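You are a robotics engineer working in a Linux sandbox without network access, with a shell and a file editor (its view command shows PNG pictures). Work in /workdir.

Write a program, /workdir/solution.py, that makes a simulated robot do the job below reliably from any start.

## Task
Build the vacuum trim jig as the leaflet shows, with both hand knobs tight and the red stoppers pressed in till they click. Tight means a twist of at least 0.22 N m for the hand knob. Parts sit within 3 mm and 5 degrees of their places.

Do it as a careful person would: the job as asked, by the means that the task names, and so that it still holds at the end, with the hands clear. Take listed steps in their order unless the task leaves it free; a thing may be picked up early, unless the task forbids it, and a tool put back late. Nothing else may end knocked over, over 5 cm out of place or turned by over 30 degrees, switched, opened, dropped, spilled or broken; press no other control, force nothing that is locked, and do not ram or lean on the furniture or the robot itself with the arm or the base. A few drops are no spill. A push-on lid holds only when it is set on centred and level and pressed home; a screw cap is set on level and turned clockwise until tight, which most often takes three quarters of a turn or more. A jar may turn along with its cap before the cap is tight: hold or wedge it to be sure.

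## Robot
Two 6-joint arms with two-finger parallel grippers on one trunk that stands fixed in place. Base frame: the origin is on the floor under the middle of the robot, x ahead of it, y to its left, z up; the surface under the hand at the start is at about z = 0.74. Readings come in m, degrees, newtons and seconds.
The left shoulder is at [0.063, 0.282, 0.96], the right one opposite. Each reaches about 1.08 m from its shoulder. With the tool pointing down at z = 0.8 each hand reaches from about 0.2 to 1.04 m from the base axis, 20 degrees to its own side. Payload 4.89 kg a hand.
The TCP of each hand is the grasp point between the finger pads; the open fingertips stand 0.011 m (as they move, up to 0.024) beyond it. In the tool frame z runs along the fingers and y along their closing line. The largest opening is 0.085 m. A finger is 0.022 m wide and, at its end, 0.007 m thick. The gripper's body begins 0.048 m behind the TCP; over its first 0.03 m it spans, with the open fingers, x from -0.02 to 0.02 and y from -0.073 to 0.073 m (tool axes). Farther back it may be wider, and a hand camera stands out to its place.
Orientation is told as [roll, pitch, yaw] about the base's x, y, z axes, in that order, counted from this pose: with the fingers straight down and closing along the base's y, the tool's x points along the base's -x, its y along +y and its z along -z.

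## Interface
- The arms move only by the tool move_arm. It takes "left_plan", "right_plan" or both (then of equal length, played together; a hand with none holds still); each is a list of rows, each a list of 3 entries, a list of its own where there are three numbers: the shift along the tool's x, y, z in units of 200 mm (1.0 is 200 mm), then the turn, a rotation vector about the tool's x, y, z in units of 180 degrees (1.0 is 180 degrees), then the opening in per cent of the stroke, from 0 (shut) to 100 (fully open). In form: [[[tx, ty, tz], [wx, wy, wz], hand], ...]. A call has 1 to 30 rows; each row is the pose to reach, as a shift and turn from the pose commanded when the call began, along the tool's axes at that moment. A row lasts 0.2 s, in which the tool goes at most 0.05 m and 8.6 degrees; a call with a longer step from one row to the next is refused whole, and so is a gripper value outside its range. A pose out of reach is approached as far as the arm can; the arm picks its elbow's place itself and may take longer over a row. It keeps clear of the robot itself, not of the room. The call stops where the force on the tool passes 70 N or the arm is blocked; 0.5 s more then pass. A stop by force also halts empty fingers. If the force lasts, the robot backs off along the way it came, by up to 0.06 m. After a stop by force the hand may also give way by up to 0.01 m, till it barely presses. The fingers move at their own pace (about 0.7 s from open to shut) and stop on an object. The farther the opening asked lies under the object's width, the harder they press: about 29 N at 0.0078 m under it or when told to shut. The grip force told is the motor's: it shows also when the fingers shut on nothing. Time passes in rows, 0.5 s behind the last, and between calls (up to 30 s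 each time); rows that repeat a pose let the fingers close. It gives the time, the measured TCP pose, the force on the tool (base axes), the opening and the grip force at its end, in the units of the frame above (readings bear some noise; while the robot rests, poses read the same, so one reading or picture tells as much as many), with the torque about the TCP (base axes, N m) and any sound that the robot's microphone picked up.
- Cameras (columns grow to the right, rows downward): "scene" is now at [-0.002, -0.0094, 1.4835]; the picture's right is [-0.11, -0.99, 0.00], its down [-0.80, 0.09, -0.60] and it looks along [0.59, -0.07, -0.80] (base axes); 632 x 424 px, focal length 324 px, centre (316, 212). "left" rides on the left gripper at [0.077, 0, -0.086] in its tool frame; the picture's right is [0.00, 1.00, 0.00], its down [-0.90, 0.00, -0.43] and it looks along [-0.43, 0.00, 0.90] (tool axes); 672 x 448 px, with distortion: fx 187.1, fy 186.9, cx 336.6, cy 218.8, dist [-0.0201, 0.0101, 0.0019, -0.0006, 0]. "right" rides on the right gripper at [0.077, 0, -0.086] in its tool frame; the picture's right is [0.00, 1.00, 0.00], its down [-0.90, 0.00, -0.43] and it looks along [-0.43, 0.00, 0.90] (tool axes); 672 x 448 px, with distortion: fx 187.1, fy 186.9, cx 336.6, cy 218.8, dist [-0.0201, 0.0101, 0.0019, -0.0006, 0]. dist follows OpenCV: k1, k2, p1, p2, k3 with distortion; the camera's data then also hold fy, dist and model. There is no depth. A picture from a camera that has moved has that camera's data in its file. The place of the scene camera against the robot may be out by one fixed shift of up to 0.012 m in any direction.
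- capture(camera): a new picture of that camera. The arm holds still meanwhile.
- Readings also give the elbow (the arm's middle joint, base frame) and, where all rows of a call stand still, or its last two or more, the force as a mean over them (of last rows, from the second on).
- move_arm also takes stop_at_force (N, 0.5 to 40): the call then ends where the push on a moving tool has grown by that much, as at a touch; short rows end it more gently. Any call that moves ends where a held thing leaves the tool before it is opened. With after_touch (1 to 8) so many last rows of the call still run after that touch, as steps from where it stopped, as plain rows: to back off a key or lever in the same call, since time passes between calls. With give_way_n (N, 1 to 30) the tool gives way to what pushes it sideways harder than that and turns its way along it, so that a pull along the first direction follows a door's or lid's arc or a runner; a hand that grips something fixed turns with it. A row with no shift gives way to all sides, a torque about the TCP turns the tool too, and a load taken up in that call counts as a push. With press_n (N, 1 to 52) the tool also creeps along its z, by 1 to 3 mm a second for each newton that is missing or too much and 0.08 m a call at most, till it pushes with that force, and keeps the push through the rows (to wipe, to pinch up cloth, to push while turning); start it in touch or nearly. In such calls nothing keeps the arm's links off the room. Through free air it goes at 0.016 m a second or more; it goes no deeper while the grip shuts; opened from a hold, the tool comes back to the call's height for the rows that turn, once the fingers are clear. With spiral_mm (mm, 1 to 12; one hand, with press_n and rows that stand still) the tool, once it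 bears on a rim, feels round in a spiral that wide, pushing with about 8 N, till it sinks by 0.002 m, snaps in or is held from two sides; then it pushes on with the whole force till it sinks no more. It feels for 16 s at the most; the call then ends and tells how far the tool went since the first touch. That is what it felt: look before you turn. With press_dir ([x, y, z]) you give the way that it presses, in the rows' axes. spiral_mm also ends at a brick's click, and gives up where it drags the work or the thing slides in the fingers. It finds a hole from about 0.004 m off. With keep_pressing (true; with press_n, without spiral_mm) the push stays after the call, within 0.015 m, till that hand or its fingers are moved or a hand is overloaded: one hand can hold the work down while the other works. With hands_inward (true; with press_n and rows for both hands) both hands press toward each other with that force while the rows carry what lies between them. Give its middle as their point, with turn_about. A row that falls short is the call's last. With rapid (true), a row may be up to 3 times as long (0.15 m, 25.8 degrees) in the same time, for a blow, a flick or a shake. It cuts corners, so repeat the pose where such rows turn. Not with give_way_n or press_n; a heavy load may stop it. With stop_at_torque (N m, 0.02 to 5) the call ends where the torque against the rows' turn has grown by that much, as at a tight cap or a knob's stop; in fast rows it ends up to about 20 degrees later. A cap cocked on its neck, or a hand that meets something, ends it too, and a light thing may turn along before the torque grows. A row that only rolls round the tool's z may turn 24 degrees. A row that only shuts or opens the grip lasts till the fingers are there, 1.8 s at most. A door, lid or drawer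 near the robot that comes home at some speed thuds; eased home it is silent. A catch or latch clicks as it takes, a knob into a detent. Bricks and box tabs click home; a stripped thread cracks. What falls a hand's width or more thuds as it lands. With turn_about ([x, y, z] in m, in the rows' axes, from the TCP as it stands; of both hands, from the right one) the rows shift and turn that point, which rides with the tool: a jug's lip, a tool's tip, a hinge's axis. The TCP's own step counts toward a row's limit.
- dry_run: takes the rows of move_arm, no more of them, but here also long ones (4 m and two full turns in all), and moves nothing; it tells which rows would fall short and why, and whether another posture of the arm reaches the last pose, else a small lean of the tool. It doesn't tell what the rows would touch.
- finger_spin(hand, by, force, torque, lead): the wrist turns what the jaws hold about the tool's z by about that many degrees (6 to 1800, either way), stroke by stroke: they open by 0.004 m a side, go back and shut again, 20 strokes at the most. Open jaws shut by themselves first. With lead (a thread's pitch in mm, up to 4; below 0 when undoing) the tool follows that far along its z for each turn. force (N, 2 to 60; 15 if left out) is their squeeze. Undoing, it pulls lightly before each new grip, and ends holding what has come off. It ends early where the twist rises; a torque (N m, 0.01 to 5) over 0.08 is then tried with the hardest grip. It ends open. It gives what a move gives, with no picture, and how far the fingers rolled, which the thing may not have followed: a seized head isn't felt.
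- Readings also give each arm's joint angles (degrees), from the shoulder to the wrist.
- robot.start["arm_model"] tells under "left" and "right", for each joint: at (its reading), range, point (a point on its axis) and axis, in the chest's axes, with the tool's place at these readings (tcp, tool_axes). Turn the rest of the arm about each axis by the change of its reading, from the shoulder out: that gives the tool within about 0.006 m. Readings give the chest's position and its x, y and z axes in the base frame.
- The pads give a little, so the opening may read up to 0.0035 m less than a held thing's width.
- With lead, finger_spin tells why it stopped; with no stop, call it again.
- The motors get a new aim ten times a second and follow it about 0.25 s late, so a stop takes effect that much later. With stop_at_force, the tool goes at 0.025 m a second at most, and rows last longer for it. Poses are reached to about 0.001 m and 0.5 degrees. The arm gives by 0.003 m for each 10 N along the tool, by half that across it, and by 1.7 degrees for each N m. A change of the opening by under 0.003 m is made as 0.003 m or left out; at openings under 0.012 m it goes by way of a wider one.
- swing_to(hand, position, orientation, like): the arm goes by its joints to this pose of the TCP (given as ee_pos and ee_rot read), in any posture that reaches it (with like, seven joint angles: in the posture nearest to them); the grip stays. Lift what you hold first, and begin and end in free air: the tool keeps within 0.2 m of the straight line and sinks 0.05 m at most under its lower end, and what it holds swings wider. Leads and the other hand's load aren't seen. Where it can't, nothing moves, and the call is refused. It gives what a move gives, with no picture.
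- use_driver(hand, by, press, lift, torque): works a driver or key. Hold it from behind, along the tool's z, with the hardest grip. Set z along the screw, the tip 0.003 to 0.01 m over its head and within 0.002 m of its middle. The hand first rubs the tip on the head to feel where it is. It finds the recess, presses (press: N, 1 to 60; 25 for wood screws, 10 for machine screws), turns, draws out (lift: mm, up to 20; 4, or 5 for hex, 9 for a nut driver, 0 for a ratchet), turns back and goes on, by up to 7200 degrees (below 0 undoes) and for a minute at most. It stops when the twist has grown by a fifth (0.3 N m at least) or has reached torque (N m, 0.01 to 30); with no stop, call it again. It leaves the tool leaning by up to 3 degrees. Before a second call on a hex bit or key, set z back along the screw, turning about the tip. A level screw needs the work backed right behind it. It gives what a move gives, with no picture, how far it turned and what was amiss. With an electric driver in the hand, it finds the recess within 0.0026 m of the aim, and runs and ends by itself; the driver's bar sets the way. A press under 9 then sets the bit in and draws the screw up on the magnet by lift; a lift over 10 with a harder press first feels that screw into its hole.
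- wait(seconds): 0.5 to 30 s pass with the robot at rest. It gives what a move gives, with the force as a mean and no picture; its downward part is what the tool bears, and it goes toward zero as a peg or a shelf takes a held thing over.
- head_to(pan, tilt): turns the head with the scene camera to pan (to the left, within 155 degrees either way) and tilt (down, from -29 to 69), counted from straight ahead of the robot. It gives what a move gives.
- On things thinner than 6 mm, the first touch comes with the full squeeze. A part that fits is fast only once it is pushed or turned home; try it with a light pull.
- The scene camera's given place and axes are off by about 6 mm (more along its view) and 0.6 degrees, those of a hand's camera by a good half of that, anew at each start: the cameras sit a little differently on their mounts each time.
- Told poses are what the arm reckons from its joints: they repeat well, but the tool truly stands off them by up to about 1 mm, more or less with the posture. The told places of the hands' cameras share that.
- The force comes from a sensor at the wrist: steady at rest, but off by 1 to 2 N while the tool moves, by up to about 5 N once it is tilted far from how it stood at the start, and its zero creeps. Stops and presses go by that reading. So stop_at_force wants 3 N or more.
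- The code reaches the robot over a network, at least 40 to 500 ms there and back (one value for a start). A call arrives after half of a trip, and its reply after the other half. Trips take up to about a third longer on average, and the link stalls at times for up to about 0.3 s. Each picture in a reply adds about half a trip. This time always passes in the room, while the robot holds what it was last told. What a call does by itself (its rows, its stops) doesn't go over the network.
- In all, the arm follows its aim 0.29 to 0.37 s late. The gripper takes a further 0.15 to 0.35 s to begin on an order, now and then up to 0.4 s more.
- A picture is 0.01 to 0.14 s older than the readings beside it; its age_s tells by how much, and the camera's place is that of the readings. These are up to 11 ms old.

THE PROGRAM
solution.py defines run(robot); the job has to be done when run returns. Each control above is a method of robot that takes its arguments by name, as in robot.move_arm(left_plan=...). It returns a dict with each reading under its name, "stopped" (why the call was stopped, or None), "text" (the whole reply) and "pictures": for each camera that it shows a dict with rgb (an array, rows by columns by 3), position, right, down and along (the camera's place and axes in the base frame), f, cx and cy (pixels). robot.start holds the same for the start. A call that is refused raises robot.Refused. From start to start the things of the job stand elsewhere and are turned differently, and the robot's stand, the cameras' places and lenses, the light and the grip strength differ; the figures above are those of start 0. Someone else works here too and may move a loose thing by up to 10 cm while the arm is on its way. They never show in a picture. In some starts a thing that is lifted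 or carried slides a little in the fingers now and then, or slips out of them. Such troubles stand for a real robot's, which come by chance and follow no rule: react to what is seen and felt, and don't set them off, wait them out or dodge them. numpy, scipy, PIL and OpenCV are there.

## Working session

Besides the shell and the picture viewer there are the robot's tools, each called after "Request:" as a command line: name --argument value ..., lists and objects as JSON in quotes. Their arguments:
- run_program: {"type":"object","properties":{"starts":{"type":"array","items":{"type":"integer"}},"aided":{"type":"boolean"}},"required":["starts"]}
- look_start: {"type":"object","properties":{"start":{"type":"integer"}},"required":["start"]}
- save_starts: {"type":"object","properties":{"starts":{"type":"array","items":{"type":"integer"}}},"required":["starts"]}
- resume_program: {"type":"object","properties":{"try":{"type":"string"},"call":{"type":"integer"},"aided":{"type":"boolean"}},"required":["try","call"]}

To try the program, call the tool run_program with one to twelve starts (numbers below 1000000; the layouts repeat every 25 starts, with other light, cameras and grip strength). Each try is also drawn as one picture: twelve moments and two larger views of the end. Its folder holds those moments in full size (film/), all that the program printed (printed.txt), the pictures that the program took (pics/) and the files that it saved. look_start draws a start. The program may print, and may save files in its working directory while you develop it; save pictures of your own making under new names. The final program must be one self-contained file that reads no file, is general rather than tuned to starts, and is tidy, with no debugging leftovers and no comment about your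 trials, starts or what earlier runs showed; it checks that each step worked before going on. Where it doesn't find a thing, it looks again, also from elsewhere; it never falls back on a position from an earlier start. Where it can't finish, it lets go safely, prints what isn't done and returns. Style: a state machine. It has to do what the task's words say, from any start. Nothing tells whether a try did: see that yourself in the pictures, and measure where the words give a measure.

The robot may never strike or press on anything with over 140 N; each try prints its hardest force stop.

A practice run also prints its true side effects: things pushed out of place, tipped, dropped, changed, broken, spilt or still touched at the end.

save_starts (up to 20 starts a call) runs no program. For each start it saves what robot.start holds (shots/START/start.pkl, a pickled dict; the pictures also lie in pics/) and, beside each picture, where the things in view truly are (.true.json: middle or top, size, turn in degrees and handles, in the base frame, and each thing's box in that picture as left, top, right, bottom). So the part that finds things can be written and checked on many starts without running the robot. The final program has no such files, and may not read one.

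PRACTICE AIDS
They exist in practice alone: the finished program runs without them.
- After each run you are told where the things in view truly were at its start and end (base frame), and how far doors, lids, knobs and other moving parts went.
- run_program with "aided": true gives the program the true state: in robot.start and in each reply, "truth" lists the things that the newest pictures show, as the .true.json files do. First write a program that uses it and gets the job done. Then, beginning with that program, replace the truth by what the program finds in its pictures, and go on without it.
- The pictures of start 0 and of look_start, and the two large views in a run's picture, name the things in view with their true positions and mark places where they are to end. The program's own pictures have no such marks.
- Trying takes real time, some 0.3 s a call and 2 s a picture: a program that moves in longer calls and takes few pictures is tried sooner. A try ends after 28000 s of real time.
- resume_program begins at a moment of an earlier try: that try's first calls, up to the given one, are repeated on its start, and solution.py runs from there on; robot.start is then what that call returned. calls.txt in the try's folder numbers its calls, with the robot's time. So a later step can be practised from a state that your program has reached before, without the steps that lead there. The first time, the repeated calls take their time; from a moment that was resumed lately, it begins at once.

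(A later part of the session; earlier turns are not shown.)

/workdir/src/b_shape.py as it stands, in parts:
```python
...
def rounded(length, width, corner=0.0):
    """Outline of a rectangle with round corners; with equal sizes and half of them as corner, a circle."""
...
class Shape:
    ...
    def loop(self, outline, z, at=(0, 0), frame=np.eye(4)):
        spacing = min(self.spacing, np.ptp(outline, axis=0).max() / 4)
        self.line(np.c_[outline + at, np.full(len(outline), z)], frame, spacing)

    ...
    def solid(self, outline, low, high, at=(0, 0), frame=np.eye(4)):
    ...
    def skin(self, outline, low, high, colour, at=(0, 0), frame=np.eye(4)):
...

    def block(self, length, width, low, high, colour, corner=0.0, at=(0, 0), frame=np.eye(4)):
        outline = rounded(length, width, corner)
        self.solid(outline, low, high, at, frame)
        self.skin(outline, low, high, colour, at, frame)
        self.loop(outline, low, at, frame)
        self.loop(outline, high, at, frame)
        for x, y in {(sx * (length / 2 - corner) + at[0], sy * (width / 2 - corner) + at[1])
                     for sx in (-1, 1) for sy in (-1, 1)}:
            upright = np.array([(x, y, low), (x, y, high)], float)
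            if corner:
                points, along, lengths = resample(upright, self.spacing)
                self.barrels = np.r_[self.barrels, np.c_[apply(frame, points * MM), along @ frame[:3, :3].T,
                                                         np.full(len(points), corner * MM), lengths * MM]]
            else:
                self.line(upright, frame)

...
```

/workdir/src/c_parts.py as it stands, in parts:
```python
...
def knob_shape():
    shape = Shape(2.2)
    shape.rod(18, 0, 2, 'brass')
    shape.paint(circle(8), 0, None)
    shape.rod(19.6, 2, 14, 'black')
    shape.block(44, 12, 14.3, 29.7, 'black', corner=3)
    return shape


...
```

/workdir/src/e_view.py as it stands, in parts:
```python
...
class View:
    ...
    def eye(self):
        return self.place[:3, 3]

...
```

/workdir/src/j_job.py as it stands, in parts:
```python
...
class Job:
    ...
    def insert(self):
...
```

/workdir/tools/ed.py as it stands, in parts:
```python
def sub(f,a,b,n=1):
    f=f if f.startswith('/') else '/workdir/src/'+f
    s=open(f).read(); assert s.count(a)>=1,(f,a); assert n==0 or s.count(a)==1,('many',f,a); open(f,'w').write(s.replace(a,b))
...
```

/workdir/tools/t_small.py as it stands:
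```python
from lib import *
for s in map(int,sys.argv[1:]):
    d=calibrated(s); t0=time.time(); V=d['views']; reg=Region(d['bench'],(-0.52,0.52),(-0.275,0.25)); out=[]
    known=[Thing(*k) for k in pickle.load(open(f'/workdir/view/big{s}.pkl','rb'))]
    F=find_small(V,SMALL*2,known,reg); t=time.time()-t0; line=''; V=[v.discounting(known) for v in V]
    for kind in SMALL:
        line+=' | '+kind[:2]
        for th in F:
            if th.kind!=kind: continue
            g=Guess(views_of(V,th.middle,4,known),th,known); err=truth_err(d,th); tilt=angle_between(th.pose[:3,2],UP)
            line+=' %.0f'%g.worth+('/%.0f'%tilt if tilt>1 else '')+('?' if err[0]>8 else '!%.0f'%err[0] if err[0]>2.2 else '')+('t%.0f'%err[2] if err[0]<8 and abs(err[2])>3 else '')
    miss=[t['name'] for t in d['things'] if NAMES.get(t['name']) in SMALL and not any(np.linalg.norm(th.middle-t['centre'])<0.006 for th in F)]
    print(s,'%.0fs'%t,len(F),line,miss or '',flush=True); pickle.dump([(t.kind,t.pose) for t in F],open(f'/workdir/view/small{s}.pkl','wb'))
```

View /workdir/view/a.png

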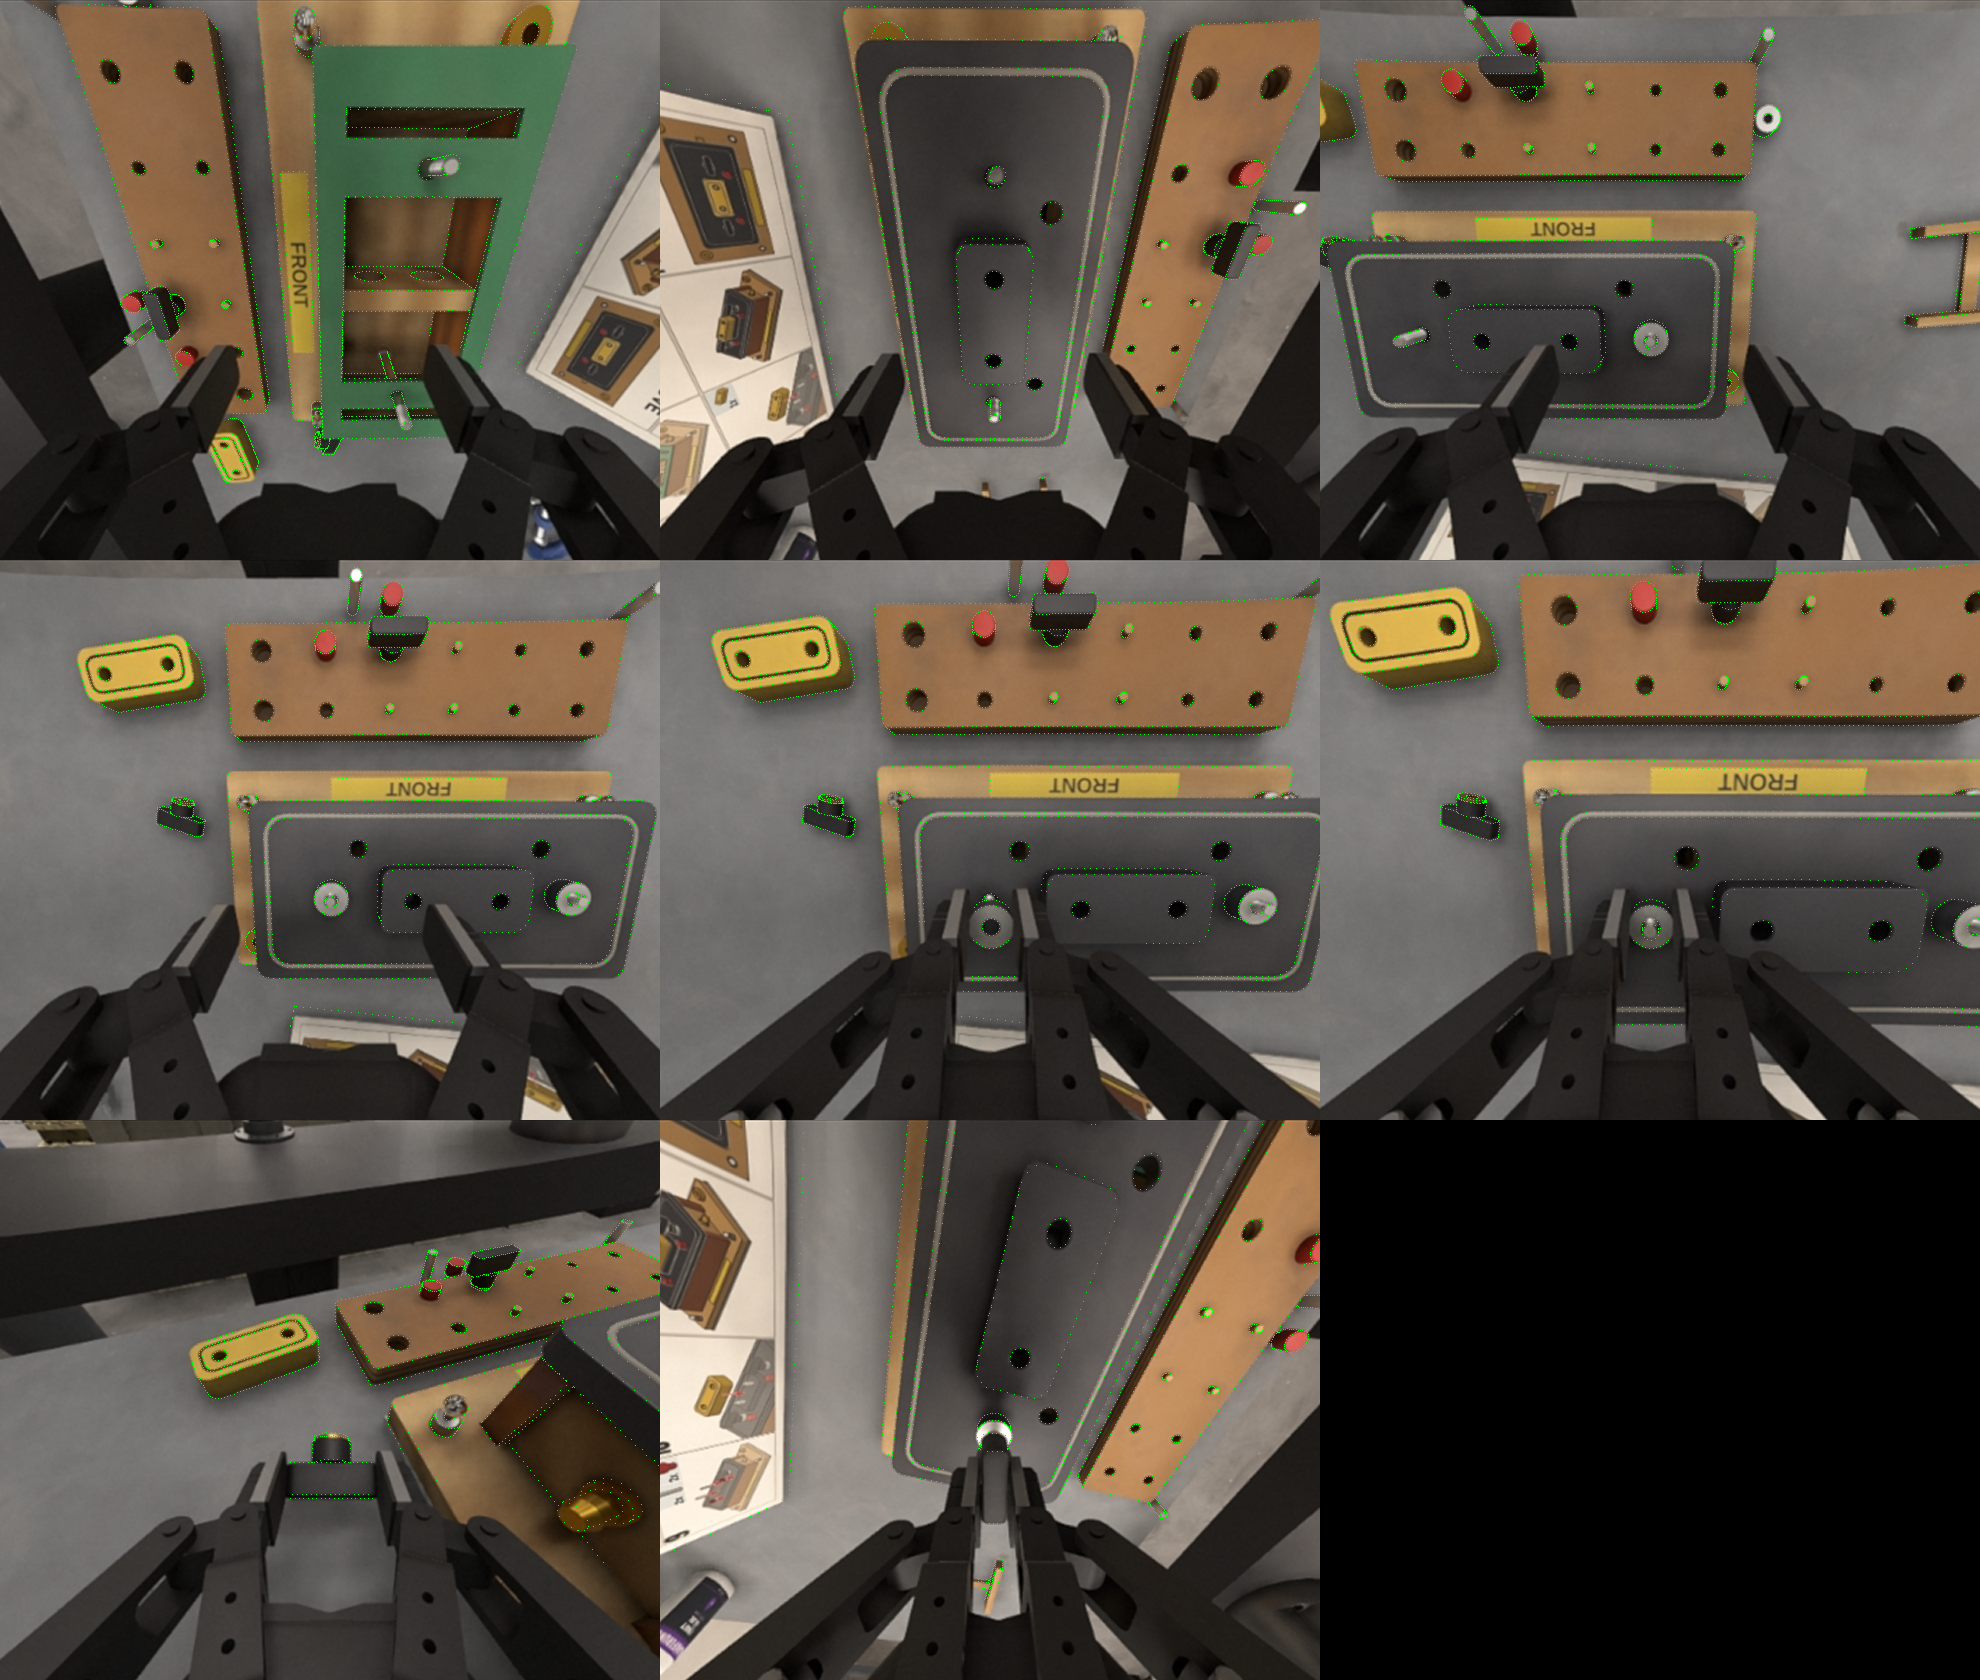

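```bash
cd /workdir; for d in runs/008_* runs/009_* runs/012_*; do echo $d $(stat -c %y $d/log.txt $d/film.png | cut -c12-19) $(tail -1 $d/log.txt | cut -c1-60); done; grep "==" runs/028_start20/log.txt | head -40; tail -3 runs/028_start20/calls.txt; nproc; df -h /workdir | tail -1; du -sh runs
```

```text
runs/008_start1 07:17:34 00:00:00 total real 92.52497982978821
runs/008_start10 07:18:42 00:00:00 total real 97.57909107208252
runs/008_start11 07:19:45 00:00:00 total real 105.23419380187988
runs/008_start12 07:19:44 00:00:00 total real 101.90260195732117
runs/008_start2 07:18:46 00:00:00 total real 101.63128328323364
runs/008_start3 07:17:50 00:00:00 total real 108.29574728012085
runs/008_start4 07:18:34 00:00:00 total real 88.39022326469421
runs/008_start5 07:17:55 00:00:00 total real 114.7644374370575
runs/008_start6 07:17:54 00:00:00 total real 111.92418384552002
runs/008_start7 07:19:38 00:00:00 total real 99.97262692451477
runs/008_start8 07:19:49 00:00:00 total real 110.99713277816772
runs/008_start9 07:18:52 00:00:00 total real 106.4250078201294
runs/009_start13 07:24:12 00:00:00 total real 94.15666460990906
runs/009_start14 07:23:23 00:00:00 total real 90.66514492034912
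runs/009_start15 07:22:36 00:00:00 total real 90.6008472442627
runs/009_start17 07:23:19 00:00:00 total real 92.5031316280365
runs/009_start18 07:22:41 00:00:00 total real 99.25281190872192
runs/009_start19 07:23:18 00:00:00 total real 85.97530484199524
runs/009_start20 07:23:28 00:00:00 total real 97.60935544967651
runs/009_start21 07:22:38 00:00:00 total real 93.1911609172821
runs/009_start22 07:24:06 00:00:00 total real 91.47301411628723
runs/009_start23 07:22:47 00:00:00 total real 100.44555044174194
runs/009_start24 07:24:05 00:00:00 total real 85.15380263328552
runs/012_start11 09:10:53 00:00:00 175.0 see [-0.15 -0.06 0.35] [-0.34 -0.07 -0.05]
runs/012_start20 09:10:58 00:00:00 176.2 see [-0.01 -0.25 0.17] [-0.03 0.13 -0.03]
 518.2 == seat call 312 real 34 cpu 1 mem 107 gasket
 522.7 == aim call 313 real 47 cpu 1 mem 111 gasket
 527.7 == insert call 317 real 63 cpu 1 mem 120 gasket
 531.2 == aim call 319 real 73 cpu 1 mem 120 gasket
 533.0 == insert call 321 real 79 cpu 1 mem 122 gasket
 537.4 == release call 324 real 96 cpu 1 mem 122 gasket
 543.0 == verify call 327 real 106 cpu 1 mem 122 gasket
 543.0 == choose call 328 real 108 cpu 1 mem 127 gasket
 543.0 == plan call 328 real 108 cpu 1 mem 127 nest
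 543.0 == fetch call 328 real 108 cpu 1 mem 127 nest
 560.9 == seat call 337 real 146 cpu 1 mem 133 nest
 566.0 == aim call 338 real 158 cpu 1 mem 133 nest
 572.6 == insert call 343 real 175 cpu 1 mem 133 nest
 576.1 == aim call 345 real 184 cpu 2 mem 133 nest
 585.9 == insert call 352 real 208 cpu 2 mem 133 nest
 590.5 == release call 355 real 225 cpu 2 mem 133 nest
 595.6 == verify call 358 real 233 cpu 2 mem 133 nest
 595.6 == choose call 359 real 234 cpu 2 mem 133 nest
 595.6 == inspect call 359 real 234 cpu 2 mem 133 ring
 608.5 == plan call 364 real 248 cpu 2 mem 143 ring
 608.5 == fetch call 364 real 252 cpu 7 mem 212 ring
 626.5 == seat call 372 real 277 cpu 7 mem 212 ring
 630.6 == aim call 373 real 283 cpu 7 mem 212 ring
 637.2 == insert call 378 real 296 cpu 7 mem 212 ring
 640.6 == aim call 380 real 307 cpu 7 mem 212 ring
 642.4 == insert call 382 real 311 cpu 7 mem 212 ring
 646.2 == release call 385 real 328 cpu 7 mem 212 ring
 652.0 == verify call 388 real 339 cpu 7 mem 212 ring
 652.0 == choose call 389 real 341 cpu 7 mem 212 ring
 652.0 == inspect call 389 real 341 cpu 7 mem 212 ring
 659.1 == plan call 393 real 353 cpu 8 mem 212 ring
 659.1 == fetch call 393 real 356 cpu 10 mem 212 ring
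 677.0 == seat call 401 real 387 cpu 10 mem 212 ring
 681.8 == aim call 402 real 396 cpu 10 mem 212 ring
 688.4 == insert call 407 real 408 cpu 11 mem 212 ring
 692.4 == release call 410 real 428 cpu 11 mem 212 ring
 697.9 == verify call 413 real 440 cpu 11 mem 212 ring
 697.9 == choose call 414 real 441 cpu 11 mem 212 ring
 697.9 == inspect call 414 real 441 cpu 11 mem 212 knob
 711.5 == plan call 420 real 468 cpu 12 mem 212 knob
426 725.0 s move_arm
427 726.2 s move_arm
428 726.6 s capture
2
/dev/vda        252G  3.6G   78G   5% /
2.0G	runs
```

```bash
cd /workdir; cat tools/t_plan.py tools/ed.py; cat runs/019_start20/printed.txt | head; grep -h -o "stopped in row.*" runs/0*/log.txt | sed 's/[0-9]\+/N/g' | cut -c1-200 | sort | uniq -c | sort -rn | head -20; grep -h -i "sound\|click\|thud" runs/0*/log.txt | cut -c1-260 | head
```

```text
from lib import *
BAD=[]
class A:
    def __init__(s,h,st): s.hand=h; s.kinematics=Kinematics(h,st)
SEATS=[('ball',[(x,-66,11,0) for x in(-153,153)],9),('bushing',[(x,66,9.5,0) for x in(-153,153)],6),('long wall',[(0,52,17,180),(0,-52,17,0)],0),('hose wall',[(115,0,25,0)],0),('baffle',[(0,0,25,0)],0),('plain wall',[(-115,0,25,0)],0),('gasket',[(0,0,80,0)],6),('nest',[(0,0,84,0)],0),('ring',[(x,0,96,0) for x in(-80,80)],12),('knob',[(x,0,109,0) for x in(-80,80)],0),('dowel',[(x,0,100,0) for x in(-28,28)],3),('stopper',[(x,-32,87,0) for x in(-62,62)],6),('crown',[(0,0,112,0)],0)]
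for s in map(int,sys.argv[1:]):
    d=calibrated(s); t0=time.time(); arms=[A(h,d['start']) for h in HANDS]; arms=[a for a in arms if np.linalg.norm((a.kinematics.shoulder-d['base'][:3,3])[:2])<0.97]
    W=[Thing(*k) for f in('big','small') for k in pickle.load(open(f'/workdir/view/{f}{s}.pkl','rb'))]; loose=list(W); line=''
    reg=Region(d['bench'],(-0.42,0.42),(-0.225,0.2))
    for kind,seats,lift in SEATS:
        seats=[d['base']@flat_pose(*np.array(x[:3])*MM,x[3]) for x in seats]
        for th in [t for t in loose if t.kind==kind]:
            for hop in range(4):
                obs=[t for t in W if t is not th]; lifts=range(0,lift+1,3) if kind!='gasket' else (4,7,10,13)
                opts=[(i,l,S) for i,G in enumerate(seats) for l in lifts for S in symmetric(kind,shifted(G,l*MM*UP)) if S[2,2]>0]
                src=Stop(face_grasps(kind),symmetric(kind,th.pose),0,arms,obs); dst=Stop(face_grasps(kind),np.array([o[2] for o in opts]),[0.15*o[1] for o in opts],arms,obs)
                tr=Transfer(src,dst); cost=tr.cost; relay=False
                if cost>7:
                    leg,c=relay_transfer(kind,src,dst,arms,obs,reg)
                    if c<cost: tr,cost,relay=leg,c,True
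                if cost>14:
                    leg=pinch_transfer(th,arms,obs,reg) if kind in SMALL else None
                    if leg and leg.cost+10<cost: tr,cost,relay=leg,leg.cost+10,True; line+=' PINCH'
                tl=lambda T:angle_between((T@tr.grasp)[:3,2],-UP)
                if cost>5.5 or hop>1: line+=' | %s %s %.1f t%.0f/%.0f'%(kind,tr.arm.hand[0],cost,tl(tr.start),tl(tr.end))+(' R%.0f>%.0f'%(angle_between(tr.start[:3,2],UP),angle_between(tr.end[:3,2],UP)) if relay else '')
                if not np.isfinite(cost): BAD.append((s,th.kind,th.pose.copy(),[(t.kind,t.pose.copy()) for t in obs])); pickle.dump(BAD,open('/workdir/view/bad%d.pkl'%(s%2),'wb')); line+=' src %.1f dst %.1f'%(src.cost.min(),dst.cost.min()); th.pose=seats.pop(0); break
                if relay: th.pose=tr.end if 'PINCH' not in line[-45:] or kind!='knob' else pose(tr.end[:3,3],turn('z',40)@turn('x',102)); th.pose=th.pose if th.kind not in('stopper','bushing') or abs(th.pose[2,2])>0.1 else th.pose@pose(R=aligning(UP,unit(UP+0.3*th.pose[2,:3]))); th.pose=shifted(th.pose,(TABLE-th.corners[:,2].min())*UP); continue
                th.pose=seats.pop(opts[tr.choice][0]); break
    print(s,'%.0fs'%(time.time()-t0),line,flush=True)
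def sub(f,a,b,n=1):
    f=f if f.startswith('/') else '/workdir/src/'+f
    s=open(f).read(); assert s.count(a)>=1,(f,a); assert n==0 or s.count(a)==1,('many',f,a); open(f,'w').write(s.replace(a,b))
def between(f,a,b,new):
    f='/workdir/src/'+f; s=open(f).read(); i=s.index(a); j=len(s) if b is None else s.index(b,i); open(f,'w').write(s[:i]+new+s[j:])
     41 stopped in row N (right hand): FORCE 
     17 stopped in row N (left hand): FORCE 
     12 stopped in row N (left hand): the force on the tool changed by as much as was asked; the commanded pose now lies on the row's line, as far along as the tool got stopped in row N (left hand): the force
      7 stopped in row N (right hand): the force on the tool passed its limit at N N (the readings are from after the stop) stops so far: N, the hardest at N N
      6 stopped in row N (right hand): the torque grew by the amount asked 
      5 stopped in row N (right hand): the force on the tool changed by as much as was asked; the commanded pose now lies on the row's line, as far along as the tool got stopped in row N (right hand): the for
      1 stopped in row N (right hand): it sank and bears again, or is held from two sides; the commanded pose is now the measured one the right tool went since the first touch: [-N.N, -N.N, -N.N] / stopped in
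      1 stopped in row N (right hand): it sank and bears again, or is held from two sides the right tool went since the first touch: [-N.N, -N.N, -N.N]
      1 stopped in row N (left hand): the held thing left the tool; the commanded pose is now the measured one stopped in row N (left hand): the held thing left the tool; the commanded pose is now the measure
      1 stopped in row N (left hand): it sank and bears again, or is held from two sides; the commanded pose is now the measured one the left tool went since the first touch: [N.N, -N.N, -N.N] / stopped in ro
      1 stopped in row N (left hand): it sank and bears again, or is held from two sides; the commanded pose is now the measured one the left tool went since the first touch: [-N.N, -N.N, N.N] / stopped in ro
```

```bash
cd /workdir; export OMP_NUM_THREADS=1 OPENBLAS_NUM_THREADS=1; python - <<'E'
import sys; sys.path.insert(0,'tools')
from ed import *
sub('b_shape.py','''    def block(self, length, width, low, high, colour, corner=0.0, at=(0, 0), frame=np.eye(4)):
        outline = rounded(length, width, corner)
        self.solid(outline, low, high, at, frame)
        self.skin(outline, low, high, colour, at, frame)
        self.loop(outline, low, at, frame)
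        self.loop(outline, high, at, frame)
''','''    def block(self, length, width, low, high, colour, corner=0.0, at=(0, 0), frame=np.eye(4), bevel=0.0):
        outline = rounded(length - 2 * bevel, width - 2 * bevel, corner - bevel)
        self.solid(outline, low + bevel, high - bevel, at, frame)
        self.skin(outline, low, high, colour, at, frame)
        self.loop(outline, low + bevel, at, frame)
        self.loop(outline, high - bevel, at, frame)
''')
sub('c_parts.py',"shape.block(44, 12, 14.3, 29.7, 'black', corner=3)","shape.block(44, 12, 14, 30, 'black', corner=3, bevel=0.4)")
E
grep -h " fetch [a-z]* *[a-z]* moved\|SEATED\|inspect .* moved" runs/0{19,2?,3?}_*/log.txt | sed 's/  */ /g' | cut -c1-150 | sort -k2,3 | uniq | head -70; (setsid nohup python tools/t_small.py 0 1 2 3 4 5 6 7 8 9 10 11 12 > /tmp/s0.txt 2>&1 &) ; (setsid nohup python tools/t_small.py 13 14 15 16 17 18 19 20 21 22 23 24 > /tmp/s1.txt 2>&1 &)
```

```text
 440.6 SEATED baffle [0.02 0.48 0.28] [-0.02 0.01 0.03] edges 0.08 colour 1.00
 459.4 SEATED baffle [-0.29 -0.99 -0.22] [-0.45 -0.03 -0.04] edges 0.92 colour 0.99
 144.6 SEATED ball [-0.14 0.17 0.33] [-0.02 0.09 90.09] edges 0.63 colour 0.75
 181.2 SEATED ball [-0.08 -0.26 -0.16] [ 0.08 -0.17 60.19] edges 0.75 colour 0.65
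 225.1 SEATED bushing [-0.07 0.28 0.52] [ -0.11 0.08 120.04] edges 0.87 colour 0.94
 269.7 SEATED bushing [0.24 0.17 0.26] [-0. 0.04 90.11] edges 0.89 colour 0.93
 525.6 SEATED gasket [ 0.12 -0.67 1.05] [ -0.17 0.21 -179.9 ] edges 0.18 colour 0.00
 543.0 SEATED gasket [ 0.56 -0.05 0.09] [ -0.16 0.14 -179.87] edges 0.82 colour 0.97
 396.4 SEATED hose wall [-2.21 1.05 0.21] [ 0.02 -0.11 0.13] edges 0.25 colour 0.98
 418.0 SEATED hose wall [-0.28 0.21 -0.09] [-0.39 0.08 0.22] edges 0.80 colour 0.98
 313.7 SEATED long wall [-0.02 -0.38 -0.06] [ 0.1 -0.1 0.07] edges 0.77 colour 0.97
 314.5 SEATED long wall [0.29 0.23 0.21] [-0.1 0. 0.13] edges 0.78 colour 0.97
 349.9 SEATED long wall [ 0.02 0.03 -0.12] [-0.04 0.02 -0.15] edges 0.07 colour 0.51
 379.2 SEATED long wall [ 0.52 -0.32 0.39] [-0.19 0.02 0. ] edges 0.85 colour 0.97
 575.9 SEATED nest [-0.05 0.54 -2.55] [0.55 0.25 0.11] edges 0.21 colour 0.04
 595.6 SEATED nest [-0.78 1.46 1.43] [ 0.23 0.02 -0.09] edges 0.78 colour 0.57
 491.0 SEATED plain wall [-2.42 -1.61 -0.23] [ 0.12 -0.31 0.01] edges 0.36 colour 1.00
 499.9 SEATED plain wall [ 0.3 -0.27 -0.1 ] [-0.23 0.05 -0.15] edges 0.92 colour 1.00
 637.3 SEATED ring [-0.47 1.15 0.59] [-0.03 -0.01 89.84] edges 0.08 colour 0.26
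 652.0 SEATED ring [ 0.02 -0.15 0.77] [ 0.01 -0.04 90.33] edges 0.77 colour 1.00
 688.2 SEATED ring [-0.78 -0.37 -0.43] [ 0.01 -0.02 60.19] edges 0.19 colour 0.73
 697.9 SEATED ring [ 0.03 -0.03 0.7 ] [ 0.02 -0.02 89.89] edges 0.81 colour 1.00
 398.8 fetch baffle moved 0.5 0.0 edges 0.89 colour 1.00
 420.6 fetch baffle moved 0.4 0.0 edges 0.87 colour 1.00
 122.1 fetch ball moved 0.5 0.0 edges 0.62 colour 0.99
 157.1 fetch ball moved 0.1 0.0 edges 0.59 colour 1.00
 197.6 fetch bushing moved 0.4 0.0 edges 0.88 colour 0.96
 244.2 fetch bushing moved 0.3 0.0 edges 0.83 colour 0.88
 500.1 fetch gasket moved 0.2 0.0 edges 0.81 colour 0.99
 509.0 fetch gasket moved 0.4 0.0 edges 0.78 colour 1.00
 354.8 fetch hose wall moved 0.4 0.1 edges 0.78 colour 0.98
 384.5 fetch hose wall moved 0.3 0.0 edges 0.79 colour 0.99
 714.4 fetch knob moved 0.1 0.4 edges 0.60 colour 0.63
 716.2 fetch knob moved 1.1 0.5 edges 0.66 colour 0.72
 716.7 fetch knob moved 0.3 0.2 edges 0.64 colour 0.64
 271.8 fetch long wall moved 0.2 0.0 edges 0.88 colour 0.95
 317.4 fetch long wall moved 0.1 0.0 edges 0.90 colour 0.98
 318.3 fetch long wall moved 0.3 0.0 edges 0.90 colour 0.98
 533.9 fetch nest moved 0.6 0.0 edges 0.80 colour 0.71
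 551.3 fetch nest moved 0.7 0.0 edges 0.79 colour 0.72
 448.4 fetch plain wall moved 0.1 0.1 edges 0.92 colour 1.00
 467.4 fetch plain wall moved 0.1 0.1 edges 0.94 colour 1.00
 598.1 fetch ring moved 0.1 0.0 edges 0.89 colour 1.00
 617.4 fetch ring moved 0.1 0.0 edges 0.89 colour 1.00
 650.0 fetch ring moved 0.2 0.0 edges 0.85 colour 0.99
 667.8 fetch ring moved 0.2 0.0 edges 0.86 colour 1.00
 114.7 inspect ball moved 0.3 0.0 worth 40 edges 0.55 colour 0.97
 153.2 inspect ball moved 0.3 0.0 worth 29 edges 0.57 colour 0.98
 193.0 inspect bushing moved 0.6 0.0 worth 152 edges 0.80 colour 0.93
 232.2 inspect bushing moved 0.7 0.0 worth 148 edges 0.81 colour 0.94
 704.9 inspect knob moved 0.3 0.0 worth 145 edges 0.68 colour 0.89
 705.0 inspect knob moved 0.3 0.0 worth 134 edges 0.68 colour 0.85
 711.5 inspect knob moved 0.7 0.3 worth 217 edges 0.54 colour 0.97
 588.8 inspect ring moved 0.3 0.0 worth 124 edges 0.90 colour 1.00
 608.5 inspect ring moved 0.5 0.0 worth 122 edges 0.89 colour 1.00
 644.7 inspect ring moved 0.3 0.0 worth 132 edges 0.83 colour 1.00
 659.1 inspect ring moved 0.2 0.0 worth 130 edges 0.83 colour 1.00
```

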